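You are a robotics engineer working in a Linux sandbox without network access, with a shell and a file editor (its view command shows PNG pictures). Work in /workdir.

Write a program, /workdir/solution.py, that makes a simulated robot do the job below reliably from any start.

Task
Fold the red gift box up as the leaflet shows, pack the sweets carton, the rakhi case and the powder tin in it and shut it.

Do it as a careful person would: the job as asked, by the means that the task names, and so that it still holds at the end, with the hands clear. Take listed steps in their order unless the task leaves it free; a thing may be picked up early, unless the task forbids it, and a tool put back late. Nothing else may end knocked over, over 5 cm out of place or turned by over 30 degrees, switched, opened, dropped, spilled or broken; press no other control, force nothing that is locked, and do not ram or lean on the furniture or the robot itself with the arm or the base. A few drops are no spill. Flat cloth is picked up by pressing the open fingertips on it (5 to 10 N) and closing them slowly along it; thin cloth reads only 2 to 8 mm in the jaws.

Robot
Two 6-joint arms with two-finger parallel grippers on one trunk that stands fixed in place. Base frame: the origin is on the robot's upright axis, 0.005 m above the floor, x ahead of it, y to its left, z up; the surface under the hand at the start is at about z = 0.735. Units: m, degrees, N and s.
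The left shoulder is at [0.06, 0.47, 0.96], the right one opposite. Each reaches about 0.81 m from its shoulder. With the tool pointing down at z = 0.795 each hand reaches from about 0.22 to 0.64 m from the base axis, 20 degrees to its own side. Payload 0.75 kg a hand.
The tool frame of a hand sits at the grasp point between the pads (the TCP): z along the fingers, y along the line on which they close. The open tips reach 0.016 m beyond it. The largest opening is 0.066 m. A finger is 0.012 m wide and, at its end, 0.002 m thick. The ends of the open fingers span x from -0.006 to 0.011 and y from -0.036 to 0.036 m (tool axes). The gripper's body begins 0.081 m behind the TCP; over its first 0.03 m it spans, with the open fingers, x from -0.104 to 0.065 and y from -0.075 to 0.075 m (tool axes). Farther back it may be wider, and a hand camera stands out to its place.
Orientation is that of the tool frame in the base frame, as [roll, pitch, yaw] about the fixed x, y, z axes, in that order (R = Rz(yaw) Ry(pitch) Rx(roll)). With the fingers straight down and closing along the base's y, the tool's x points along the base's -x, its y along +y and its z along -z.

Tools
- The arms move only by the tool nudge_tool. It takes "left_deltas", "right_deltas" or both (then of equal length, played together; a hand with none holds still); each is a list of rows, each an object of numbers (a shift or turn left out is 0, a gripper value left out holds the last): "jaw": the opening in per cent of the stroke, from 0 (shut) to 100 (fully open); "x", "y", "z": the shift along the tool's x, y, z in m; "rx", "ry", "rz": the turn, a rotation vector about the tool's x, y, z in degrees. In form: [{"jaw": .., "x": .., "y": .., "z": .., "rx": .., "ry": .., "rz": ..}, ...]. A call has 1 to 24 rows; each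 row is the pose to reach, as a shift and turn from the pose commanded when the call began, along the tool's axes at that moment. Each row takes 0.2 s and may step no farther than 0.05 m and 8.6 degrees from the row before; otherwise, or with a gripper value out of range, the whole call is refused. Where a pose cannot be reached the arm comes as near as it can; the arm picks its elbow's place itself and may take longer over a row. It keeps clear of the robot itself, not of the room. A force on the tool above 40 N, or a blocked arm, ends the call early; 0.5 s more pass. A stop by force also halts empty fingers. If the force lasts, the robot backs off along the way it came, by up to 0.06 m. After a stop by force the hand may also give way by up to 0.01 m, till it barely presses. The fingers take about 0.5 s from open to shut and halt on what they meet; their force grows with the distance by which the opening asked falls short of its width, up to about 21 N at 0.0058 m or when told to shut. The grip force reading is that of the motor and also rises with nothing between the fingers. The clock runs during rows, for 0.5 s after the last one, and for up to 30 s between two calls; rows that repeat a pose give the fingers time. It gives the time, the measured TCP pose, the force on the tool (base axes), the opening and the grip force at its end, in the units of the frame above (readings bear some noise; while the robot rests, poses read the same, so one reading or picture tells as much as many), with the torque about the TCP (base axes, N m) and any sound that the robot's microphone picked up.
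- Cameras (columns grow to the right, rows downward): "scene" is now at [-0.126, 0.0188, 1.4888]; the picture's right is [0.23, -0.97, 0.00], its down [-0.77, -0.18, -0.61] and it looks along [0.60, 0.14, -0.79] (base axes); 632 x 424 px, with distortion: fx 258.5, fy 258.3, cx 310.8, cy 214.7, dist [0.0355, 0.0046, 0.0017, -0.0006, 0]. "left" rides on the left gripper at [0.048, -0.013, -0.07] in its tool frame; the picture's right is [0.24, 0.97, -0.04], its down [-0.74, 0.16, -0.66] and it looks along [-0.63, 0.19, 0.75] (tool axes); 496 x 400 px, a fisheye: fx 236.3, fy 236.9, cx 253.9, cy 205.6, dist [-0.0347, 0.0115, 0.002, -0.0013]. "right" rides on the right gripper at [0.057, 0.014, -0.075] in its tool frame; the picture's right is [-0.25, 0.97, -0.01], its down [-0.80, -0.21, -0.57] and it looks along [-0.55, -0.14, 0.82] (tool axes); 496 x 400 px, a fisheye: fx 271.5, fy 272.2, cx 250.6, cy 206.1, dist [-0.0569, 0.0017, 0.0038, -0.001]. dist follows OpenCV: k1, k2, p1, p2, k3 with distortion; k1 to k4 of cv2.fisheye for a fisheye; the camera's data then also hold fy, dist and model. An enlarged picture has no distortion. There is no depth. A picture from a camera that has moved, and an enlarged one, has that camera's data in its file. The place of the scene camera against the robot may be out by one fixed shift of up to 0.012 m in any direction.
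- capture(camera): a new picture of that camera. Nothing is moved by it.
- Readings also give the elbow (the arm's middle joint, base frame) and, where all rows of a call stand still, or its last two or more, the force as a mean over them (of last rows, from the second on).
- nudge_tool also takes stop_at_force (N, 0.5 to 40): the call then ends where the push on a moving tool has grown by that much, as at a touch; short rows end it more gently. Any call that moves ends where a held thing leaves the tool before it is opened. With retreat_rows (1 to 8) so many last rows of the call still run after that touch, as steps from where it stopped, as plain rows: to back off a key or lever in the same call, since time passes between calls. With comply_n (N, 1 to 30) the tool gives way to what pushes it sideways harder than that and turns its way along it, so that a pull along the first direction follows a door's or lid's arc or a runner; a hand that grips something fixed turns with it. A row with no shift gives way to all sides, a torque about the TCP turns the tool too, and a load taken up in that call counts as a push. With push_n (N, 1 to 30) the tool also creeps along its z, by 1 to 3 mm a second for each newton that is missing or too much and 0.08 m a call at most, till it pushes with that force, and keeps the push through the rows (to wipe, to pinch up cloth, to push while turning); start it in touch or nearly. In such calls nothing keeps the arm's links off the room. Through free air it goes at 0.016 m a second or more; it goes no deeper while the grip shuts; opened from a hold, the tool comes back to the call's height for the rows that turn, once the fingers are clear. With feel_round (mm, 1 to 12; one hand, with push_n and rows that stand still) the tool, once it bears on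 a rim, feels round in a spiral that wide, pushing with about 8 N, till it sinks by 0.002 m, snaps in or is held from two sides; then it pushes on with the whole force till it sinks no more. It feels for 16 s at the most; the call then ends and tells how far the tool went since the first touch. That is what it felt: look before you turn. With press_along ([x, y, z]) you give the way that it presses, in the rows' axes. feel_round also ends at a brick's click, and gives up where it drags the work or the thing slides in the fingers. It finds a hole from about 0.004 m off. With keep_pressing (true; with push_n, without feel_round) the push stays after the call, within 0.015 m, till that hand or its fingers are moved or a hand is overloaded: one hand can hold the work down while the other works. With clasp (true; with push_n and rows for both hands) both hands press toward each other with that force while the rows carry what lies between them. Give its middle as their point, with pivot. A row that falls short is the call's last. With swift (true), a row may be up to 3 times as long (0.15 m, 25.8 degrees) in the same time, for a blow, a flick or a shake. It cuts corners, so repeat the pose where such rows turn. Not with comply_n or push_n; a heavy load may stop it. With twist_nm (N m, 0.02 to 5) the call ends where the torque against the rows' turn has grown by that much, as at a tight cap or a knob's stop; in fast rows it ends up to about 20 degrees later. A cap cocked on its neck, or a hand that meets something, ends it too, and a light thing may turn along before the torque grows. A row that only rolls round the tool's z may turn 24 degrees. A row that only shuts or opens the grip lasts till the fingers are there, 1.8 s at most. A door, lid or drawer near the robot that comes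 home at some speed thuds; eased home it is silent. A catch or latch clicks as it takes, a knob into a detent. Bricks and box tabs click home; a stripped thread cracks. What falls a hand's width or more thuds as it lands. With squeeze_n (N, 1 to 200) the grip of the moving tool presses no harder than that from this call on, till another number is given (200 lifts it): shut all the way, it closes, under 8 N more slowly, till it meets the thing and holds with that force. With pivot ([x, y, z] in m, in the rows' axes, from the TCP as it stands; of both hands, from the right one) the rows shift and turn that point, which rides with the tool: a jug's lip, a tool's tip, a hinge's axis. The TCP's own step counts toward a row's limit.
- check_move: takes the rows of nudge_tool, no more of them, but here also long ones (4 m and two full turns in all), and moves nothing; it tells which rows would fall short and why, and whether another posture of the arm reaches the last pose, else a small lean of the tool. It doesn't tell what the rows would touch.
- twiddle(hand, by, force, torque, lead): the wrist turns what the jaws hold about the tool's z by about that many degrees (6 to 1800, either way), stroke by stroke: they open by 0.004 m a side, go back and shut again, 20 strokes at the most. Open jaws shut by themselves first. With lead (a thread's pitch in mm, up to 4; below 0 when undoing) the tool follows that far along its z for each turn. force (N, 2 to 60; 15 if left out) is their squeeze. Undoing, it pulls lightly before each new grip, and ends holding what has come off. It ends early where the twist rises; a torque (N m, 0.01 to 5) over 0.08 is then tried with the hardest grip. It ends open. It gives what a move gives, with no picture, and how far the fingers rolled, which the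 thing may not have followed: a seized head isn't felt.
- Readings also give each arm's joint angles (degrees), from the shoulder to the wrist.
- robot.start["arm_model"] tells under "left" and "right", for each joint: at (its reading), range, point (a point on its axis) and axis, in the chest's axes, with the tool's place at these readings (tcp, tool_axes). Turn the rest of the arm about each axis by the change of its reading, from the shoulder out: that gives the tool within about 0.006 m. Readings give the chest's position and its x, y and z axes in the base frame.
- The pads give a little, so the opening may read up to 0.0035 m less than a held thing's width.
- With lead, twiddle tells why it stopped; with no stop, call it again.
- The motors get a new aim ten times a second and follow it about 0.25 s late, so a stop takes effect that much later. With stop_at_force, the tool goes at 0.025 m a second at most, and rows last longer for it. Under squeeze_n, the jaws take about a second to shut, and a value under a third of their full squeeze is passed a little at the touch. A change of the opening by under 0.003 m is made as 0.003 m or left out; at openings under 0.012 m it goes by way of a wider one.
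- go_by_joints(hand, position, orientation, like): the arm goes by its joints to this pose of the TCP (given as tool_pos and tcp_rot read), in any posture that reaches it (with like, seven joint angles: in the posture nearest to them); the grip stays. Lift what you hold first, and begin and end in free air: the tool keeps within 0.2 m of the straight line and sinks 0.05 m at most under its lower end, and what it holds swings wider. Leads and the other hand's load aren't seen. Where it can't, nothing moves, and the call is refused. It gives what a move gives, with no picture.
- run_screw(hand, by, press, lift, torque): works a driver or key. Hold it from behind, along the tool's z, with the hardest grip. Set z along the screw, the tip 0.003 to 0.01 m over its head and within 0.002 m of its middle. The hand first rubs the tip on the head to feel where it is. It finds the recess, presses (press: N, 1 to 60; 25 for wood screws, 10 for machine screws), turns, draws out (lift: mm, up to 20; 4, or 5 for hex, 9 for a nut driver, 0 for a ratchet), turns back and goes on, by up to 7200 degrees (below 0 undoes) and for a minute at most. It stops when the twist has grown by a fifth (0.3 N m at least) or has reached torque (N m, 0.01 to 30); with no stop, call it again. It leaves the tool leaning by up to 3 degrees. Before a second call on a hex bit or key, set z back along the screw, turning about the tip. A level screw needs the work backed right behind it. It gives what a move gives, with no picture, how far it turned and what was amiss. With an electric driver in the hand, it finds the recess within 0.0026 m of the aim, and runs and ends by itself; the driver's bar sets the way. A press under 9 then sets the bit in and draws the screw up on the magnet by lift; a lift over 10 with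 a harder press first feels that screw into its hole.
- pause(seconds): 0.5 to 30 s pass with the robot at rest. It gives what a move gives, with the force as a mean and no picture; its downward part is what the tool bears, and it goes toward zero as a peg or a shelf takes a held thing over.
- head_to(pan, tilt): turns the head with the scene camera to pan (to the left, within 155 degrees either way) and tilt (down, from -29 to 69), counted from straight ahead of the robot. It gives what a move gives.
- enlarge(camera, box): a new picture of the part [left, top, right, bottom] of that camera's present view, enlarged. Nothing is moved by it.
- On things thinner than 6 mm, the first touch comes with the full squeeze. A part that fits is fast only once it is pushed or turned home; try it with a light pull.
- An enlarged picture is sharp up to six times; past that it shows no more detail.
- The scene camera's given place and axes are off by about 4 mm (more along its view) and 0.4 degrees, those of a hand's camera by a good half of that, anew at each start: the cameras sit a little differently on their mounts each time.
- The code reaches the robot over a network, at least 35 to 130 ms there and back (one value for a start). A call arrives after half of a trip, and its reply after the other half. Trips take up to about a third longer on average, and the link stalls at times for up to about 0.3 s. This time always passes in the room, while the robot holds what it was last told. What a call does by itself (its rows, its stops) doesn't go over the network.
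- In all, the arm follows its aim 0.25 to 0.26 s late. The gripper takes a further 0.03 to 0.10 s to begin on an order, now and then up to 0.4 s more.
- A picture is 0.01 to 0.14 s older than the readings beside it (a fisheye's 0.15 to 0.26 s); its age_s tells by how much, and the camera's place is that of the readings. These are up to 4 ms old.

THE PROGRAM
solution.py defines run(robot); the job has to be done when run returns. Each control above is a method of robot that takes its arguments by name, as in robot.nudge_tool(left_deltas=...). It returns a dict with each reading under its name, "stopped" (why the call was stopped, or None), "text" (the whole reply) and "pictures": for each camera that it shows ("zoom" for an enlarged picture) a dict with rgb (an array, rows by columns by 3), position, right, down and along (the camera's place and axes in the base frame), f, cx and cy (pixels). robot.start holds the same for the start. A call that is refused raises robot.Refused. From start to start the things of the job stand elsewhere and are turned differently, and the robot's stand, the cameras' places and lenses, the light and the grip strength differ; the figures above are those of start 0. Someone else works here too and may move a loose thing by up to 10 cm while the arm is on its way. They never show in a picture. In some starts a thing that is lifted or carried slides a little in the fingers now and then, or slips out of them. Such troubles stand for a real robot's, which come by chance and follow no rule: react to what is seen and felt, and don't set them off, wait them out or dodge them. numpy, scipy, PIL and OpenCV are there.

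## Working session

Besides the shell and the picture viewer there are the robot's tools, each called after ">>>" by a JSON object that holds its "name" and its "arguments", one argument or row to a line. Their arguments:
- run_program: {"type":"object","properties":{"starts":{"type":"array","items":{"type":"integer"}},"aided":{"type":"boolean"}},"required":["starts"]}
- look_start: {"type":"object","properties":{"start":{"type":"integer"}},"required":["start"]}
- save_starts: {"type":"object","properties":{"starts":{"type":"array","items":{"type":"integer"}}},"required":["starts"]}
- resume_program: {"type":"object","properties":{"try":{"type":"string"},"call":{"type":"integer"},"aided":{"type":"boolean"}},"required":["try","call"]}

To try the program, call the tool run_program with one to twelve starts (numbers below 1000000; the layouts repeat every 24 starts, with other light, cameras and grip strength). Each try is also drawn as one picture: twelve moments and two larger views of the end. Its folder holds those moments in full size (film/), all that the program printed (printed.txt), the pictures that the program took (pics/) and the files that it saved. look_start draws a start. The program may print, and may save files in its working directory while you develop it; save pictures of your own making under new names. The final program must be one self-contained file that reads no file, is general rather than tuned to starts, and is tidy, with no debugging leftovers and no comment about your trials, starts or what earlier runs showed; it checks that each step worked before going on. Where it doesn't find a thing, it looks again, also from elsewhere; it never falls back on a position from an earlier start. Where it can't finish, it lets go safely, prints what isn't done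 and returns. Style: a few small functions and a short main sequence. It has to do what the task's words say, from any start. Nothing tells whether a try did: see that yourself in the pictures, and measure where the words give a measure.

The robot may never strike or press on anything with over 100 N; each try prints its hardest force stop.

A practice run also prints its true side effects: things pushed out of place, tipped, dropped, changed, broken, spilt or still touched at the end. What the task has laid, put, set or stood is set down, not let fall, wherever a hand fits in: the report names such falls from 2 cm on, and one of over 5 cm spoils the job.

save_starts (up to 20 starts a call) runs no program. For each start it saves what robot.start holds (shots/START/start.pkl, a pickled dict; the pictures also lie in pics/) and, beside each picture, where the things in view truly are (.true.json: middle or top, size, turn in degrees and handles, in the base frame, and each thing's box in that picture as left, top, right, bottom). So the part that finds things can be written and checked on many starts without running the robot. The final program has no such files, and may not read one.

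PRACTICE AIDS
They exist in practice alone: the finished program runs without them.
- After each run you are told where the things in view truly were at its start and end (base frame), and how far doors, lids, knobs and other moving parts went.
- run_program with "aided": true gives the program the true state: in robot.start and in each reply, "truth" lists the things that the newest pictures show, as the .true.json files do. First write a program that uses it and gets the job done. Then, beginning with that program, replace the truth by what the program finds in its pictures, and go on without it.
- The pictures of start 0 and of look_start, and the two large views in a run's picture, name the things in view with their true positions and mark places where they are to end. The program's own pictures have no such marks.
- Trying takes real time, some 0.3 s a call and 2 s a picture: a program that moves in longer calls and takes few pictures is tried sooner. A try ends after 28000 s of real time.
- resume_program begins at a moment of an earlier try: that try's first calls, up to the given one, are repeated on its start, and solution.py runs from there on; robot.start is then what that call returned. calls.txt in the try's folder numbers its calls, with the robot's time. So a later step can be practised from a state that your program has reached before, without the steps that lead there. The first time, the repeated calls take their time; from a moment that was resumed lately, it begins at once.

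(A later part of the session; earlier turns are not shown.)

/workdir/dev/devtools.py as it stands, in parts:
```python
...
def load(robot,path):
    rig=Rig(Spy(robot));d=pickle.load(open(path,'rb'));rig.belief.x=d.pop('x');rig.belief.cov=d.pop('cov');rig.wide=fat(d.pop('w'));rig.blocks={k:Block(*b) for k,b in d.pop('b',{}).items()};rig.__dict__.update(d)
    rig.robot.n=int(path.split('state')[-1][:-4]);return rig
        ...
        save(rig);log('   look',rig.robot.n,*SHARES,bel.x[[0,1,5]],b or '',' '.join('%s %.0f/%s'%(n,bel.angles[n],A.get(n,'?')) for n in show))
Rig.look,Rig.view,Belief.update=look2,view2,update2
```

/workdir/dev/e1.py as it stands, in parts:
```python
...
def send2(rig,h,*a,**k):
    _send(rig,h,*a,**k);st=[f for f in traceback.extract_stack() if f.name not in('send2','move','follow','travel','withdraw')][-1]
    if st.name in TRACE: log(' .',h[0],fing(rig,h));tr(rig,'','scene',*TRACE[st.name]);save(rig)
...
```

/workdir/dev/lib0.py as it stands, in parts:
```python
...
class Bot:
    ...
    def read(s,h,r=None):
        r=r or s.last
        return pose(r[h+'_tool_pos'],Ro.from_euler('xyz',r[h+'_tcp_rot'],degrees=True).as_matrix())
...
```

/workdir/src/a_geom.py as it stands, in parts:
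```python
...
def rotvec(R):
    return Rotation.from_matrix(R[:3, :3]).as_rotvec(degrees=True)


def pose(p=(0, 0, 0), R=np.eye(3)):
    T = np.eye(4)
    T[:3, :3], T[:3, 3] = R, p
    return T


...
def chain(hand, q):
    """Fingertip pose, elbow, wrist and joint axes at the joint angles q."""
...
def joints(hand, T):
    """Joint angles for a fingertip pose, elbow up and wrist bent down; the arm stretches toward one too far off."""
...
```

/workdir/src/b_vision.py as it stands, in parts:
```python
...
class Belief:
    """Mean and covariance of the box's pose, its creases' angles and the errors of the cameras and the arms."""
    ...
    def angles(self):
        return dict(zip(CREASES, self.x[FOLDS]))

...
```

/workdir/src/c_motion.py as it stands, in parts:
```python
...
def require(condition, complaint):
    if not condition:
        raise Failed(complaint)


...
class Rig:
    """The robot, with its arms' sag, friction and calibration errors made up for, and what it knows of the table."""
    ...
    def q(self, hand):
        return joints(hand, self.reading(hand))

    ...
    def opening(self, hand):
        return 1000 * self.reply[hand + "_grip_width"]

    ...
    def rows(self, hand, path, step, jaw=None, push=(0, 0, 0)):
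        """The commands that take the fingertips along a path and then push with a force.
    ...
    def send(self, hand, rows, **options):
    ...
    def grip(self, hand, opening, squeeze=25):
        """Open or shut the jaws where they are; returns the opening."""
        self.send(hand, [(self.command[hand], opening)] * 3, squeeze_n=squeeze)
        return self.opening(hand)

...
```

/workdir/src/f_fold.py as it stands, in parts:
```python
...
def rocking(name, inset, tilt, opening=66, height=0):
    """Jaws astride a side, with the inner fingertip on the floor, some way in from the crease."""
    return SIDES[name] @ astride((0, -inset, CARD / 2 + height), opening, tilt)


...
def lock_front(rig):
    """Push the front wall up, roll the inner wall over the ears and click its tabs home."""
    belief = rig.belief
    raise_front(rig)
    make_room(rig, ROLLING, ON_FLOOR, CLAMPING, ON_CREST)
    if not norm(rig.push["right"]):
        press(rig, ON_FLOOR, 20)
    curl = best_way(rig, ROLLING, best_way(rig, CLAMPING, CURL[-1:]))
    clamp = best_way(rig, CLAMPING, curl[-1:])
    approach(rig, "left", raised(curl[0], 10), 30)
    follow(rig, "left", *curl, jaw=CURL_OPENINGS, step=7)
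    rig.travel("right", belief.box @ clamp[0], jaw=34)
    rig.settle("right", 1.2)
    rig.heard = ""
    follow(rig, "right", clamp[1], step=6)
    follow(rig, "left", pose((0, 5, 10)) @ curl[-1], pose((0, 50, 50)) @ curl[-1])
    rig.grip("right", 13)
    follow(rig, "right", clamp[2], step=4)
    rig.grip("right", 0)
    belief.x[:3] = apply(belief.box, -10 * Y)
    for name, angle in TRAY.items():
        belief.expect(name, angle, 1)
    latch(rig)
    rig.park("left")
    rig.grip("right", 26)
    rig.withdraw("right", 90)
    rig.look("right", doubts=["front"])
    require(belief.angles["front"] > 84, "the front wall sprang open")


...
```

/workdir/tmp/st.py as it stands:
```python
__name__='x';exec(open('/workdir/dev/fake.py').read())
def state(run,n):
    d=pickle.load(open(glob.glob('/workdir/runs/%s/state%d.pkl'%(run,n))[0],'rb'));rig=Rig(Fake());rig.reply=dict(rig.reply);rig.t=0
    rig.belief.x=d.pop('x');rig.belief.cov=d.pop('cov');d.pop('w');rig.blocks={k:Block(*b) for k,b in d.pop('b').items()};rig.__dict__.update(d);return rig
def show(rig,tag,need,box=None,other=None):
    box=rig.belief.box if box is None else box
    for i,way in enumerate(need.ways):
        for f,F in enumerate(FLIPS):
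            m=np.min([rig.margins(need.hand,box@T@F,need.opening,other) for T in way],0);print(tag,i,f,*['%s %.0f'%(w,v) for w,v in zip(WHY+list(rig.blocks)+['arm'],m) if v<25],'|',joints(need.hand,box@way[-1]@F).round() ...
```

>>> {"name": "resume_program", "arguments": {
  "try": "062_start8",
  "call": 43,
  "aided": true
}}

```text
start 8: the program ran to its end; ended at 77 s after 5 calls; force stops 0; side effects: gift is still touched; picture: runs/063_start8/film.png
truly, at the start (base frame, m): red gift box middle [0.395, -0.198, 0.748], turned 165.0 degrees; sweets carton middle [0.522, 0.153, 0.766], turned 173.0 degrees; red gift box inside top [0.394, -0.199, 0.749], turned 165.0 degrees; rakhi case middle [0.484, 0.073, 0.766], turned 62.0 degrees; powder tin middle [0.455, 0.012, 0.767], turned 75.0 degrees; red gift box front wall middle [0.42, -0.1, 0.748], turned to -0.0 degrees (shut 90.0, open 0.0); red gift box right side middle [0.281, -0.169, 0.748], turned to -0.0 degrees (shut 90.0, open 0.0); small project board middle [0.491, 0.072, 0.753], turned -25.0 degrees; red gift box back wall middle [0.369, -0.295, 0.748], turned to 0.0 degrees (shut 90.0, open 0.0); red gift box wall top middle [0.427, -0.073, 0.748], turned to -0.0 degrees (shut 90.0, open 0.0); red gift box right front ear middle [0.307, -0.07, 0.748], turned to -0.0 degrees (shut 90.0, open 0.0); red gift box inner wall middle [0.434, -0.046, 0.748], turned to -0.0 degrees (shut 90.0, open 0.0); red gift box left side middle [0.508, -0.227, 0.748], turned to 0.0 degrees (shut 90.0, open 0.0); red gift box right back ear middle [0.257, -0.265, 0.748], turned to 0.0 degrees (shut 90.0, open 0.0); red gift box left front ear middle [0.533, -0.129, 0.748], turned to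 -0.0 degrees (shut 90.0, open 0.0); red gift box left back ear middle [0.483, -0.324, 0.748], turned to 0.0 degrees (shut 90.0, open 0.0)
truly, at the end (base frame, m): red gift box middle [0.395, -0.199, 0.748], turned 166.0 degrees; sweets carton middle [0.522, 0.153, 0.766], turned 173.0 degrees; red gift box inside top [0.395, -0.2, 0.749], turned 166.0 degrees; rakhi case middle [0.484, 0.073, 0.766], turned 62.0 degrees; powder tin middle [0.455, 0.012, 0.767], turned 75.0 degrees; red gift box left side middle [0.507, -0.227, 0.757], turned to 19.7 degrees (shut 90.0, open 0.0); red gift box left back ear middle [0.482, -0.324, 0.757], turned to 0.0 degrees (shut 90.0, open 0.0); red gift box left front ear middle [0.532, -0.129, 0.757], turned to 0.0 degrees (shut 90.0, open 0.0); red gift box back wall middle [0.37, -0.296, 0.748], turned to 0.0 degrees (shut 90.0, open 0.0); red gift box front wall middle [0.42, -0.101, 0.748], turned to 0.0 degrees (shut 90.0, open 0.0); red gift box wall top middle [0.427, -0.073, 0.748], turned to -0.0 degrees (shut 90.0, open 0.0); red gift box inner wall middle [0.434, -0.046, 0.748], turned to -0.0 degrees (shut 90.0, open 0.0); red gift box left lid wing middle [0.45, -0.42, 0.748], turned to 0.0 degrees (shut 90.0, open 0.0); red gift box right side middle [0.282, -0.17, 0.748], turned to -0.0 degrees (shut 90.0, open 0.0); gift box leaflet middle [0.71, -0.301, 0.88], turned -118.0 degrees; red gift box lid middle [0.346, -0.39, 0.748], turned to -0.0 degrees (shut 90.0, open 0.0)
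truly, parts that move: red gift box front wall turns from 90 (shut) to 0 (open) degrees: -0 at the start, -0 to -0 on the way, 0 at the end; red gift box right side turns from 90 (shut) to 0 (open) degrees: -0 at the start, -0 to -0 on the way, -0 at the end; red gift box back wall turns from 90 (shut) to 0 (open) degrees: 0 at the start, 0 to 0 on the way, 0 at the end; red gift box wall top turns from 90 (shut) to 0 (open) degrees: -0 at the start, -0 to -0 on the way, -0 at the end; red gift box right front ear turns from 90 (shut) to 0 (open) degrees: -0 at the start, -0 to -0 on the way, -0 at the end; red gift box inner wall turns from 90 (shut) to 0 (open) degrees: -0 at the start, -0 to -0 on the way, -0 at the end; red gift box left side turns from 90 (shut) to 0 (open) degrees: 0 at the start, 0 to 41.3 on the way, 19.7 at the end; red gift box right back ear turns from 90 (shut) to 0 (open) degrees: 0 at the start, 0 to 0 on the way, 0 at the end
time_s: 72.5
left_tool_pos: [0.2532, 0.5609, 1.0335]
left_tcp_rot: [-180.0, -0.6, -160.1]
left_force: [4.7, 2.4, 2.7]
left_mean force: [5.38, 1.77, 2.61]
left_moment: [0.08, -0.02, -0.04]
left_grip_width: 0.0659
left_grasp_force: 0.3
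left_joint angles: [-25.1, -27.1, 0.0, 121.1, -0.1, 86.6, -5.3]
le
check ['every row is in reach']
still ['right_tool_pos: [0.4909, -0.2208, 0.7788]', 'right_tcp_rot: [-143.7, 1.9, -106.6]', 'right_force: [5.3, 1.9, 14.3]', 'right_mean force: [5.16, 1.99, 15.24]', 'right_grip_width: 0.0531', 'right_grasp_force: 4.4', 'right_joint angles: [41.3, 36.2, 0.0, 103.1, -61.0, 33.9, 18.8]', "right joints allow a turn about the tool's z of: [150.0, -190.0]"]
tiny ['right_tool_pos: [0.4909, -0.2208, 0.7788]', 'right_tcp_rot: [-143.7, 1.9, -106.6]', 'right_force: [5.2, 1.6, 15.8]', 'right_grip_width: 0.0531', 'right_grasp_force: 4.4', 'right_joint angles: [41.3, 36.2, 0.0, 103.1, -61.0, 33.9, 18.8]', "right joints allow a turn about the tool's z of: [150.0, -190.0]"]
open ['right_tool_pos: [0.4932, -0.2208, 0.7805]', 'right_tcp_rot: [-143.4, 2.0, -106.4]', 'right_force: [-0.1, -1.9, 2.5]', 'right_mean force: [0.39, -0.33, 1.16]', 'right_grip_width: 0.0571', 'right_grasp_force: 0.0', 'right_joint angles: [41.2, 36.1, 0.0, 102.9, -61.4, 33.8, 18.8]', "right hand out of reach, approached as far as the arm can: row 1 (row 1: the arm can't take that pose from this posture; short by 0.0 m and 3.0 degrees)", "right joints allow a turn about the tool's z of: [150.0, -190.0]"]
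still ['right_tool_pos: [0.4932, -0.2208, 0.7805]', 'right_tcp_rot: [-143.4, 2.0, -106.4]', 'right_force: [-0.9, -1.7, 2.3]', 'right_mean force: [-0.32, -1.59, 1.72]', 'right_grip_width: 0.0571', 'right_grasp_force: 0.1', 'right_joint angles: [41.2, 36.1, 0.0, 102.9, -61.4, 33.8, 18.8]', "right joints allow a turn about the tool's z of: [150.0, -190.0]"]
```

```bash
cd /workdir; cat > tmp/bias.py <<'E'
import glob,pickle,sys,numpy as np
np.set_printoptions(precision=2,suppress=True,linewidth=200)
last=None
for f in sorted(glob.glob('/workdir/runs/%s/state*.pkl'%sys.argv[1]),key=lambda f:int(f.split('state')[-1][:-4])):
    d=pickle.load(open(f,'rb'));b=np.r_[d['bias']['right'],d['bias']['left']]
    if last is None or abs(b-last).max()>.01: print(f.split('state')[-1][:-4],b[:6],b[6:])
    last=b
E
python3 tmp/bias.py 062_start2; python3 tmp/bias.py 062_start8; python3 tmp/bias.py '058*'
```

```text
32 [0. 0. 0. 0. 0. 0.] [0. 0. 0. 0. 0. 0.]
50 [ 0.07  0.04 -0.09  0.   -0.08  0.04] [0. 0. 0. 0. 0. 0.]
64 [-0.07 -0.24  0.49  0.18 -0.54 -0.12] [0. 0. 0. 0. 0. 0.]
90 [-0.03 -0.08  0.34  0.18 -0.46 -0.15] [0. 0. 0. 0. 0. 0.]
120 [ 0.12  0.05 -0.16  0.03  0.22 -0.17] [0. 0. 0. 0. 0. 0.]
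147 [ 0.12 -0.04  0.21  0.1  -0.32  0.07] [0. 0. 0. 0. 0. 0.]
162 [ 0.05 -0.02  0.01 -0.03 -0.24  0.08] [0. 0. 0. 0. 0. 0.]
177 [ 0.33 -0.02  0.17 -0.2  -0.08  0.26] [0. 0. 0. 0. 0. 0.]
192 [ 0.02 -0.12  0.17  0.07 -0.35  0.27] [0. 0. 0. 0. 0. 0.]
235 [ 0.02 -0.12  0.17  0.07 -0.35  0.27] [ 0.15  0.06  0.   -0.09  0.15  0.14]
302 [ 0.02 -0.09  0.12  0.07 -0.15 -0.  ] [ 0.15  0.06  0.   -0.09  0.15  0.14]
307 [0. 0. 0. 0. 0. 0.] [ 0.15  0.06  0.   -0.09  0.15  0.14]
32 [0. 0. 0. 0. 0. 0.] [0. 0. 0. 0. 0. 0.]
349 [ 0.04  0.25 -0.8   0.12  0.66 -0.21] [-0.11 -0.11  0.3  -0.5  -0.51  0.29]
369 [ 0.04  0.25 -0.8   0.12  0.66 -0.21] [ 0.11 -0.16  0.53 -0.62 -0.14  0.94]
418 [ 0.04  0.25 -0.8   0.12  0.66 -0.21] [-0.1   0.01  0.11 -0.62 -0.17  0.41]
502 [ 0.04  0.25 -0.8   0.12  0.66 -0.21] [ 0.    0.03 -0.17  0.19  0.15  0.26]
542 [ 0.04  0.25 -0.8   0.12  0.66 -0.21] [ 0.    0.03  0.09  0.17 -0.1  -0.25]
562 [ 0.03  0.11 -0.26  0.15  0.11 -0.3 ] [ 0.    0.03  0.09  0.17 -0.1  -0.25]
```

```bash
cd /workdir && cat > solution.py <<'E'
def run(robot):
    def show(tag,r):
        print(tag,r['right_tool_pos'],r['right_tcp_rot'],r['right_force'],r['right_grip_width'],r['right_grasp_force'],[l for l in r['text'].split('\n') if not l.startswith(('left','chest','head','time','right_','right j'))])
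    show('still',robot.nudge_tool(right_deltas=[{'x':0}]*2))
    show('open',robot.nudge_tool(right_deltas=[{'jaw':87}]*3,squeeze_n=9))
    show('still',robot.nudge_tool(right_deltas=[{'x':0}]*2))
E
```

```text
(no output)
```

>>> {"name": "resume_program", "arguments": {
  "try": "062_start2",
  "call": 43,
  "aided": true
}}

```text
start 2: the program ran to its end; ended at 77 s after 3 calls; force stops 0; side effects: gift is still touched; picture: runs/064_start2/film.png
truly, at the start (base frame, m): red gift box middle [0.39, -0.144, 0.749], turned 159.0 degrees; sweets carton middle [0.426, 0.279, 0.768], turned 176.0 degrees; red gift box inside top [0.39, -0.146, 0.75], turned 159.0 degrees; rakhi case middle [0.433, 0.182, 0.766], turned 115.0 degrees; powder tin middle [0.46, 0.099, 0.766], turned 164.0 degrees; red gift box right side middle [0.281, -0.103, 0.749], turned to -0.0 degrees (shut 90.0, open 0.0); small project board middle [0.445, 0.197, 0.753], turned 24.0 degrees; red gift box right front ear middle [0.317, -0.008, 0.749], turned to -0.0 degrees (shut 90.0, open 0.0); red gift box front wall middle [0.426, -0.05, 0.749], turned to -0.0 degrees (shut 90.0, open 0.0); red gift box wall top middle [0.436, -0.024, 0.749], turned to -0.0 degrees (shut 90.0, open 0.0); red gift box inner wall middle [0.446, 0.002, 0.749], turned to -0.0 degrees (shut 90.0, open 0.0); red gift box right back ear middle [0.246, -0.196, 0.749], turned to 0.0 degrees (shut 90.0, open 0.0); red gift box back wall middle [0.354, -0.238, 0.749], turned to -0.0 degrees (shut 90.0, open 0.0); red gift box left side middle [0.5, -0.186, 0.749], turned to -0.0 degrees (shut 90.0, open 0.0); red gift box left front ear middle [0.536, -0.091, 0.749], turned to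 -0.0 degrees (shut 90.0, open 0.0); red gift box left back ear middle [0.464, -0.279, 0.749], turned to 0.0 degrees (shut 90.0, open 0.0)
truly, at the end (base frame, m): red gift box middle [0.39, -0.145, 0.749], turned 159.0 degrees; sweets carton middle [0.426, 0.279, 0.768], turned 176.0 degrees; red gift box inside top [0.389, -0.146, 0.75], turned 159.0 degrees; rakhi case middle [0.433, 0.182, 0.766], turned 115.0 degrees; powder tin middle [0.46, 0.099, 0.766], turned 164.0 degrees; red gift box left side middle [0.497, -0.187, 0.758], turned to 20.1 degrees (shut 90.0, open 0.0); red gift box left front ear middle [0.534, -0.092, 0.758], turned to 0.0 degrees (shut 90.0, open 0.0); red gift box left back ear middle [0.461, -0.28, 0.758], turned to 0.0 degrees (shut 90.0, open 0.0); red gift box front wall middle [0.426, -0.051, 0.749], turned to -0.0 degrees (shut 90.0, open 0.0); red gift box back wall middle [0.353, -0.239, 0.749], turned to 0.0 degrees (shut 90.0, open 0.0); red gift box wall top middle [0.436, -0.025, 0.749], turned to -0.0 degrees (shut 90.0, open 0.0); red gift box inner wall middle [0.446, 0.001, 0.749], turned to -0.0 degrees (shut 90.0, open 0.0); gift box leaflet middle [0.679, -0.224, 0.881], turned -99.0 degrees; red gift box left lid wing middle [0.418, -0.372, 0.749], turned to 0.0 degrees (shut 90.0, open 0.0); red gift box right side middle [0.28, -0.103, 0.749], turned to 0.0 degrees (shut 90.0, open 0.0); red gift box lid middle [0.319, -0.33, 0.749], turned to -0.0 degrees (shut 90.0, open 0.0)
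truly, parts that move: red gift box right side turns from 90 (shut) to 0 (open) degrees: -0 at the start, -0 to -0 on the way, 0 at the end; red gift box right front ear turns from 90 (shut) to 0 (open) degrees: -0 at the start, -0 to -0 on the way, -0 at the end; red gift box front wall turns from 90 (shut) to 0 (open) degrees: -0 at the start, -0 to -0 on the way, -0 at the end; red gift box wall top turns from 90 (shut) to 0 (open) degrees: -0 at the start, -0 to -0 on the way, -0 at the end; red gift box inner wall turns from 90 (shut) to 0 (open) degrees: -0 at the start, -0 to -0 on the way, -0 at the end; red gift box right back ear turns from 90 (shut) to 0 (open) degrees: 0 at the start, 0 to 0 on the way, 0 at the end; red gift box back wall turns from 90 (shut) to 0 (open) degrees: -0 at the start, -0 to -0 on the way, 0 at the end; red gift box left side turns from 90 (shut) to 0 (open) degrees: -0 at the start, -0 to 42.1 on the way, 20.1 at the end
still [0.4797, -0.1721, 0.7794] [-143.7, -1.0, -107.3] [2.5, -0.4, 22.5] 0.0536 5.7 []
open [0.4801, -0.1721, 0.7797] [-143.6, -1.1, -107.1] [3.3, 1.7, 24.9] 0.0548 0.1 []
still [0.48, -0.1721, 0.7797] [-143.6, -1.2, -107.0] [2.5, 1.9, 25.3] 0.0548 0.1 []
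```

```bash
cd /workdir && cat > tmp/q.py <<'E'
exec(open('/workdir/tmp/st.py').read())
for run,pairs in (('062_start8',((35,44),(56,65),(76,86))),('062_start2',((35,44),(50,58),(64,70),(132,141),(147,156)))):
  for st,n in pairs:
    v=lv(run,n);rig=state(run,st);q=v.q['right'];name='far side' if n<100 else 'near side';a=max(0,rig.belief.angles[name])
    inset=max(3,7-a/4);wide=inset+52*np.cos(np.radians(a))+7;t=min(43,36+a)
    rig.rows('right',[rig.belief.box@rocking(name,inset,t-5,wide-7-t/8)],4,push=-22*Z)
    C=rig.rows('right',[rig.belief.box@rocking(name,inset,t,wide-7-t/8)],4,push=-22*Z)[-1][0]
    M=chain('right',q)[0];D=inv(C@pose(-TCP_TO_TIP))@M@pose(-TCP_TO_TIP)
    print(run,n,'pos',norm(D[:3,3]).round(1),'rot',norm(rotvec(D)).round(2),'q-aim',(q-rig.aim['right']).round(2).tolist(),'q-cmd',(q-joints('right',C)).round(2).tolist())
E
python3 tmp/q.py; grep -h "out of reach" runs/0[0-5]*/log.txt runs/0[0-5]*/printed.txt | cut -c1-220 | sort | uniq -c | sort -rn | head
```

```text
062_start8 44 pos 22.8 rot 2.42 q-aim [-0.68, -0.05, -0.14, -0.05, -0.0, -0.38] q-cmd [-0.8, -1.34, -1.36, -0.26, 0.16, -0.54]
062_start8 65 pos 23.8 rot 3.07 q-aim [-0.38, -0.25, 0.42, -0.94, -0.47, 0.86] q-cmd [-0.5, -1.89, -0.73, -1.2, 0.13, 0.69]
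062_start8 86 pos 19.0 rot 2.33 q-aim [0.09, -0.0, 0.23, -0.32, -0.25, 0.29] q-cmd [-0.03, -1.49, -0.82, -0.59, 0.44, 0.12]
062_start2 44 pos 26.3 rot 3.35 q-aim [-0.03, -0.05, 0.06, -0.87, -0.08, 0.94] q-cmd [-0.15, -1.76, -1.14, -1.16, 0.06, 0.78]
062_start2 58 pos 24.6 rot 2.78 q-aim [-0.33, -0.38, 0.3, 0.05, -0.7, -0.04] q-cmd [-0.52, -2.09, -0.77, -0.27, -0.16, -0.25]
062_start2 70 pos 23.3 rot 2.54 q-aim [0.2, -0.24, 0.56, -0.08, -0.42, -0.04] q-cmd [0.15, -1.64, -1.07, -0.58, 0.61, -0.09]
062_start2 141 pos 9.7 rot 0.76 q-aim [0.18, -0.23, 0.3, 0.44, -0.21, -0.08] q-cmd [0.18, -1.33, 0.55, 0.67, 0.26, 0.25]
062_start2 156 pos 10.2 rot 0.75 q-aim [0.01, -0.24, 0.27, 0.27, -0.28, -0.11] q-cmd [0.01, -1.18, 0.21, 0.48, 0.93, -0.01]
      1   !! 82 right hand out of reach, approached as far as the arm can: row 8 (row 8: the arm would meet the robot's body; short by 0.013 m and 0.0 degrees)
      1   !! 77 right hand out of reach, approached as far as the arm can: row 8 (row 8: the arm would meet the robot's body; short by 0.009 m and 0.0 degrees)
      1   !! 40 right hand out of reach, approached as far as the arm can: row 2 (row 2: the arm would meet the robot's body; short by 0.006 m and 1.0 degrees)
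      1   !! 40 right hand out of reach, approached as far as the arm can: row 1 (row 1: the arm would meet the robot's body; short by 0.003 m and 0.0 degrees)
      1   !! 39 right hand out of reach, approached as far as the arm can: row 9 (row 9: the arm would meet the robot's body; short by 0.012 m and 0.0 degrees)
      1   !! 200 right hand out of reach, approached as far as the arm can: row 4 (row 4: joint 2 at its end (1 is at the shoulder); short by 0.008 m and 1.0 degrees)
      1   !! 175 right hand out of reach, approached as far as the arm can: row 2 (row 2: joint 6 at its end (1 is at the shoulder); short by 0.024 m and 1.0 degrees)
      1   !! 169 right hand out of reach, approached as far as the arm can: row 2 (row 2: joint 6 at its end (1 is at the shoulder); short by 0.011 m and 1.0 degrees)
      1   !! 168 right hand out of reach, approached as far as the arm can: row 1 (row 1: joint 6 at its end (1 is at the shoulder); short by 0.028 m and 5.0 degrees)
      1   !! 163 right hand out of reach, approached as far as the arm can: row 2 (row 2: joint 6 at its end (1 is at the shoulder); short by 0.014 m and 1.0 degrees)
```

```bash
cd /workdir && sed -n '44,46p;58,60p' runs/062_start2/calls.txt; tail -5 runs/063_start8/calls.txt; cat > solution.py <<'E'
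def run(robot):
    def show(tag,r):
        print(tag,r['time_s'],r['right_tool_pos'],r['right_tcp_rot'],r['right_force'],r['right_grip_width'],r['right_grasp_force'],[l for l in r['text'].split('\n') if not l.startswith(('left','chest','head','time','right_','right j'))])
    show('open',robot.nudge_tool(right_deltas=[{'jaw':87}]*3,squeeze_n=60))
    show('open',robot.nudge_tool(right_deltas=[{'jaw':100}]*3,squeeze_n=60))
E
```

```text
44 74.1 s enlarge
45 75.3 s nudge_tool
46 76.5 s nudge_tool
58 96.6 s enlarge
59 98.0 s nudge_tool
60 99.2 s nudge_tool
44 72.6 s check_move
45 73.6 s nudge_tool
46 74.5 s nudge_tool
47 76.4 s nudge_tool
48 77.4 s nudge_tool
```

>>> {"name": "resume_program", "arguments": {
  "try": "062_start8",
  "call": 43
}}

```text
start 8: the program ran to its end; ended at 76 s after 2 calls; force stops 0; side effects: gift is still touched; picture: runs/065_start8/film.png
truly, at the start (base frame, m): red gift box middle [0.395, -0.198, 0.748], turned 165.0 degrees; sweets carton middle [0.522, 0.153, 0.766], turned 173.0 degrees; red gift box inside top [0.394, -0.199, 0.749], turned 165.0 degrees; rakhi case middle [0.484, 0.073, 0.766], turned 62.0 degrees; powder tin middle [0.455, 0.012, 0.767], turned 75.0 degrees; red gift box front wall middle [0.42, -0.1, 0.748], turned to -0.0 degrees (shut 90.0, open 0.0); red gift box right side middle [0.281, -0.169, 0.748], turned to -0.0 degrees (shut 90.0, open 0.0); small project board middle [0.491, 0.072, 0.753], turned -25.0 degrees; red gift box back wall middle [0.369, -0.295, 0.748], turned to 0.0 degrees (shut 90.0, open 0.0); red gift box wall top middle [0.427, -0.073, 0.748], turned to -0.0 degrees (shut 90.0, open 0.0); red gift box right front ear middle [0.307, -0.07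, 0.748], turned to -0.0 degrees (shut 90.0, open 0.0); red gift box inner wall middle [0.434, -0.046, 0.748], turned to -0.0 degrees (shut 90.0, open 0.0); red gift box left side middle [0.508, -0.227, 0.748], turned to 0.0 degrees (shut 90.0, open 0.0); red gift box right back ear middle [0.257, -0.265, 0.748], turned to 0.0 degrees (shut 90.0, open 0.0); red gift box left front ear middle [0.533, -0.129, 0.748], turned to -0.0 degrees (shut 90.0, open 0.0); red gift box left back ear middle [0.483, -0.324, 0.748], turned to 0.0 degrees (shut 90.0, open 0.0)
truly, at the end (base frame, m): red gift box middle [0.395, -0.198, 0.748], turned 165.0 degrees; sweets carton middle [0.522, 0.153, 0.766], turned 173.0 degrees; red gift box inside top [0.394, -0.199, 0.749], turned 165.0 degrees; rakhi case middle [0.484, 0.073, 0.766], turned 62.0 degrees; powder tin middle [0.455, 0.012, 0.767], turned 75.0 degrees; red gift box left side middle [0.506, -0.227, 0.757], turned to 19.3 degrees (shut 90.0, open 0.0); red gift box left back ear middle [0.481, -0.324, 0.757], turned to 0.0 degrees (shut 90.0, open 0.0); red gift box left front ear middle [0.532, -0.129, 0.757], turned to 0.0 degrees (shut 90.0, open 0.0); red gift box back wall middle [0.369, -0.296, 0.748], turned to 0.0 degrees (shut 90.0, open 0.0); red gift box front wall middle [0.42, -0.101, 0.748], turned to 0.0 degrees (shut 90.0, open 0.0); red gift box wall top middle [0.427, -0.073, 0.748], turned to -0.0 degrees (shut 90.0, open 0.0); red gift box inner wall middle [0.434, -0.046, 0.748], turned to -0.0 degrees (shut 90.0, open 0.0); red gift box left lid wing middle [0.448, -0.42, 0.748], turned to 0.0 degrees (shut 90.0, open 0.0); gift box leaflet middle [0.71, -0.301, 0.88], turned -118.0 degrees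; red gift box right side middle [0.281, -0.169, 0.748], turned to -0.0 degrees (shut 90.0, open 0.0); red gift box lid middle [0.345, -0.389, 0.748], turned to -0.0 degrees (shut 90.0, open 0.0)
truly, parts that move: red gift box front wall turns from 90 (shut) to 0 (open) degrees: -0 at the start, -0 to -0 on the way, 0 at the end; red gift box right side turns from 90 (shut) to 0 (open) degrees: -0 at the start, -0 to -0 on the way, -0 at the end; red gift box back wall turns from 90 (shut) to 0 (open) degrees: 0 at the start, 0 to 0 on the way, 0 at the end; red gift box wall top turns from 90 (shut) to 0 (open) degrees: -0 at the start, -0 to -0 on the way, -0 at the end; red gift box right front ear turns from 90 (shut) to 0 (open) degrees: -0 at the start, -0 to -0 on the way, -0 at the end; red gift box inner wall turns from 90 (shut) to 0 (open) degrees: -0 at the start, -0 to -0 on the way, -0 at the end; red gift box left side turns from 90 (shut) to 0 (open) degrees: 0 at the start, 0 to 41.2 on the way, 19.3 at the end; red gift box right back ear turns from 90 (shut) to 0 (open) degrees: 0 at the start, 0 to 0 on the way, 0 at the end
open 74.1 [0.4933, -0.2207, 0.7803] [-143.4, 2.1, -106.5] [-0.6, -2.4, 1.7] 0.0571 0.0 ["right hand out of reach, approached as far as the arm can: row 1 (row 1: the arm can't take that pose from this posture; short by 0.0 m and 3.0 degrees)"]
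open 75.5 [0.4953, -0.2216, 0.7832] [-143.2, 2.3, -106.5] [0.5, -1.1, 3.9] 0.0655 0.0 []
```

```bash
cd /workdir && cat > tmp/sub.py <<'E'
def sub(f,a,b):
    f='/workdir/'+f;s=open(f).read();assert s.count(a)==1,(f,a,s.count(a));open(f,'w').write(s.replace(a,b))
E
python3 - <<'E'
exec(open('/workdir/tmp/sub.py').read())
sub('src/c_motion.py','''        self.send(hand, [(self.command[hand], opening)] * 3, squeeze_n=squeeze)
        return self.opening(hand)''','''        with suppress(Failed):
            self.send(hand, [(self.command[hand], opening)] * 3, squeeze_n=squeeze)
        require(not self.reply["stopped"], self.reply["stopped"])
        return self.opening(hand)''')
sub('src/f_fold.py','''    rig.grip("right", 13)
''','''    rig.grip("right", rig.grip("right", 0) + 4)
''')
sub('dev/devtools.py','''Rig.look,Rig.view,Belief.update=look2,view2,update2''','''Rig.look,Rig.view,Belief.update=look2,view2,update2
_send0=Rig.send
def send0(rig,h,rows,**k):
    d=dict(h=h,cmd=rows[-1][0],aim=rig.aim[h].copy(),push=rig.push[h].copy(),heading=rig.heading[h].copy(),bias=rig.bias[h].copy(),prev=rows[-2][0] if len(rows)>1 else rig.command[h],fn=[f.name for f in traceback.extract_stack()[-7:-1]])
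    try: _send0(rig,h,rows,**k)
    finally:
        with open('moves.pkl','ab') as f: pickle.dump(d|dict(n=rig.robot.n,q=rig.q(h),r={k[len(h)+1:]:v for k,v in rig.reply.items() if k.startswith(h)}),f)
Rig.send=send0''')
sub('dev/e1.py',"('send2','move'","('send2','send0','move'")
E
./rs - 4
```

```text
(no output)
```

>>> {"name": "run_program", "arguments": {
  "starts": [8,9],
  "aided": true
}}

```text
start 8: the program ran to its end; ended at 546 s after 320 calls; force stops 0; side effects: gift front is still touched; gift inner is still touched; gift roll is still touched; picture: runs/066_start8/film.png
truly, at the start (base frame, m): red gift box middle [0.395, -0.198, 0.748], turned 165.0 degrees; sweets carton middle [0.522, 0.153, 0.766], turned 173.0 degrees; red gift box inside top [0.394, -0.199, 0.749], turned 165.0 degrees; rakhi case middle [0.484, 0.073, 0.766], turned 62.0 degrees; powder tin middle [0.455, 0.012, 0.767], turned 75.0 degrees; red gift box front wall middle [0.42, -0.1, 0.748], turned to -0.0 degrees (shut 90.0, open 0.0); red gift box right side middle [0.281, -0.169, 0.748], turned to -0.0 degrees (shut 90.0, open 0.0); small project board middle [0.491, 0.072, 0.753], turned -25.0 degrees; red gift box back wall middle [0.369, -0.295, 0.748], turned to 0.0 degrees (shut 90.0, open 0.0); red gift box wall top middle [0.427, -0.073, 0.748], turned to -0.0 degrees (shut 90.0, open 0.0); red gift box right front ear middle [0.307, -0.07, 0.748], turned to -0.0 degrees (shut 90.0, open 0.0); red gift box inner wall middle [0.434, -0.046, 0.748], turned to -0.0 degrees (shut 90.0, open 0.0); red gift box left side middle [0.508, -0.227, 0.748], turned to 0.0 degrees (shut 90.0, open 0.0); red gift box right back ear middle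 [0.257, -0.265, 0.748], turned to 0.0 degrees (shut 90.0, open 0.0); red gift box left front ear middle [0.533, -0.129, 0.748], turned to -0.0 degrees (shut 90.0, open 0.0); red gift box left back ear middle [0.483, -0.324, 0.748], turned to 0.0 degrees (shut 90.0, open 0.0)
truly, at the end (base frame, m): red gift box middle [0.38, -0.259, 0.748], turned 172.0 degrees; sweets carton middle [0.522, 0.152, 0.766], turned 172.0 degrees; red gift box inside top [0.38, -0.26, 0.749], turned 172.0 degrees; rakhi case middle [0.483, 0.072, 0.765], turned 61.0 degrees; red gift box right front ear middle [0.328, -0.179, 0.775], turned to 89.6 degrees (shut 90.0, open 0.0); red gift box wall top middle [0.39, -0.187, 0.801], turned to 68.4 degrees (shut 90.0, open 0.0); red gift box inner wall middle [0.39, -0.191, 0.776], turned to 109.2 degrees (shut 90.0, open 0.0); red gift box front wall middle [0.391, -0.185, 0.774], turned to 89.7 degrees (shut 90.0, open 0.0); red gift box left side middle [0.471, -0.272, 0.774], turned to 88.5 degrees (shut 90.0, open 0.0); red gift box right side middle [0.289, -0.246, 0.774], turned to 88.6 degrees (shut 90.0, open 0.0); red gift box left back ear middle [0.457, -0.371, 0.774], turned to -1.1 degrees (shut 90.0, open 0.0); red gift box right back ear middle [0.274, -0.345, 0.774], turned to -2.5 degrees (shut 90.0, open 0.0); red gift box back wall middle [0.366, -0.359, 0.748], turned to -0.0 degrees (shut 90.0, open 0.0); gift box leaflet middle [0.71, -0.301, 0.88], turned -118.0 degrees; small project board middle [0.49, 0.071, 0.752], turned -25.0 degrees; red gift box left lid wing middle [0.458, -0.474, 0.749], turned to 1.1 degrees (shut 90.0, open 0.0)
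truly, parts that move: red gift box front wall turns from 90 (shut) to 0 (open) degrees: -0 at the start, -4.2 to 92 on the way, 89.7 at the end; red gift box right side turns from 90 (shut) to 0 (open) degrees: -0 at the start, -0 to 145.1 on the way, 88.6 at the end; red gift box back wall turns from 90 (shut) to 0 (open) degrees: 0 at the start, -1.5 to 3.6 on the way, -0 at the end; red gift box wall top turns from 90 (shut) to 0 (open) degrees: -0 at the start, -4.2 to 75.4 on the way, 68.4 at the end; red gift box right front ear turns from 90 (shut) to 0 (open) degrees: -0 at the start, -16.2 to 142.6 on the way, 89.6 at the end; red gift box inner wall turns from 90 (shut) to 0 (open) degrees: -0 at the start, -0 to 127 on the way, 109.2 at the end; red gift box left side turns from 90 (shut) to 0 (open) degrees: 0 at the start, 0 to 143.1 on the way, 88.5 at the end; red gift box right back ear turns from 90 (shut) to 0 (open) degrees: 0 at the start, -15.9 to 0.1 on the way, -2.5 at the end

start 9: the program ran to its end; ended at 612 s after 369 calls; force stops 0; side effects: gift board was pushed out of place; picture: runs/066_start9/film.png
truly, at the start (base frame, m): red gift box middle [0.404, -0.358, 0.746], turned 167.0 degrees; sweets carton middle [0.528, 0.078, 0.764], turned 127.0 degrees; red gift box inside top [0.404, -0.359, 0.747], turned 167.0 degrees; rakhi case middle [0.475, 0.009, 0.763], turned -14.0 degrees; powder tin middle [0.44, -0.053, 0.764], turned -19.0 degrees; small project board middle [0.48, 0.007, 0.75], turned -25.0 degrees; red gift box back wall middle [0.382, -0.456, 0.746], turned to -0.0 degrees (shut 90.0, open 0.0); red gift box left side middle [0.518, -0.383, 0.746], turned to -0.0 degrees (shut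 90.0, open 0.0); red gift box left back ear middle [0.496, -0.481, 0.746], turned to 0.0 degrees (shut 90.0, open 0.0); red gift box front wall middle [0.426, -0.259, 0.746], turned to -0.0 degrees (shut 90.0, open 0.0); red gift box right side middle [0.289, -0.332, 0.746], turned to -0.0 degrees (shut 90.0, open 0.0); red gift box lid middle [0.361, -0.551, 0.746], turned to 0.0 degrees (shut 90.0, open 0.0); red gift box right back ear middle [0.268, -0.43, 0.746], turned to 0.0 degrees (shut 90.0, open 0.0); red gift box left front ear middle [0.54, -0.284, 0.746], turned to -0.0 degrees (shut 90.0, open 0.0); red gift box wall top middle [0.432, -0.232, 0.746], turned to -0.0 degrees (shut 90.0, open 0.0); red gift box left lid wing middle [0.465, -0.578, 0.746], turned to 0.0 degrees (shut 90.0, open 0.0)
truly, at the end (base frame, m): red gift box middle [0.4, -0.237, 0.746], turned 173.0 degrees; sweets carton middle [0.523, 0.172, 0.764], turned 127.0 degrees; red gift box inside top [0.4, -0.238, 0.747], turned 173.0 degrees; rakhi case middle [0.47, 0.102, 0.763], turned -14.0 degrees; powder tin middle [0.435, 0.04, 0.764], turned -18.0 degrees; red gift box lid flap middle [0.365, -0.525, 0.746], turned to 0.8 degrees (shut 90.0, open 0.0); red gift box right lid wing middle [0.269, -0.423, 0.746], turned to 0.5 degrees (shut 90.0, open 0.0); red gift box lid middle [0.376, -0.433, 0.746], turned to -0.0 degrees (shut 90.0, open 0.0); red gift box right back ear middle [0.296, -0.324, 0.772], turned to -3.6 degrees (shut 90.0, open 0.0); red gift box left lid wing middle [0.482, -0.449, 0.746], turned to 1.3 degrees (shut 90.0, open 0.0); red gift box back wall middle [0.388, -0.336, 0.746], turned to -0.0 degrees (shut 90.0, open 0.0); red gift box left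 back ear middle [0.479, -0.347, 0.772], turned to -0.8 degrees (shut 90.0, open 0.0)
truly, parts that move: red gift box back wall turns from 90 (shut) to 0 (open) degrees: -0 at the start, -2.4 to 2.2 on the way, -0 at the end; red gift box left side turns from 90 (shut) to 0 (open) degrees: -0 at the start, -0 to 143.9 on the way, 89.6 at the end; red gift box left back ear turns from 90 (shut) to 0 (open) degrees: 0 at the start, -12.6 to 0 on the way, -0.8 at the end; red gift box front wall turns from 90 (shut) to 0 (open) degrees: -0 at the start, -2.7 to 91.8 on the way, 89.5 at the end; red gift box right side turns from 90 (shut) to 0 (open) degrees: -0 at the start, -0 to 145.1 on the way, 89.6 at the end; red gift box lid turns from 90 (shut) to 0 (open) degrees: 0 at the start, 0 to 0.2 on the way, -0 at the end; red gift box right back ear turns from 90 (shut) to 0 (open) degrees: 0 at the start, -16.3 to 0 on the way, -3.6 at the end; red gift box left front ear turns from 90 (shut) to 0 (open) degrees: -0 at the start, -12.7 to 143.2 on the way, 89.6 at the end
```

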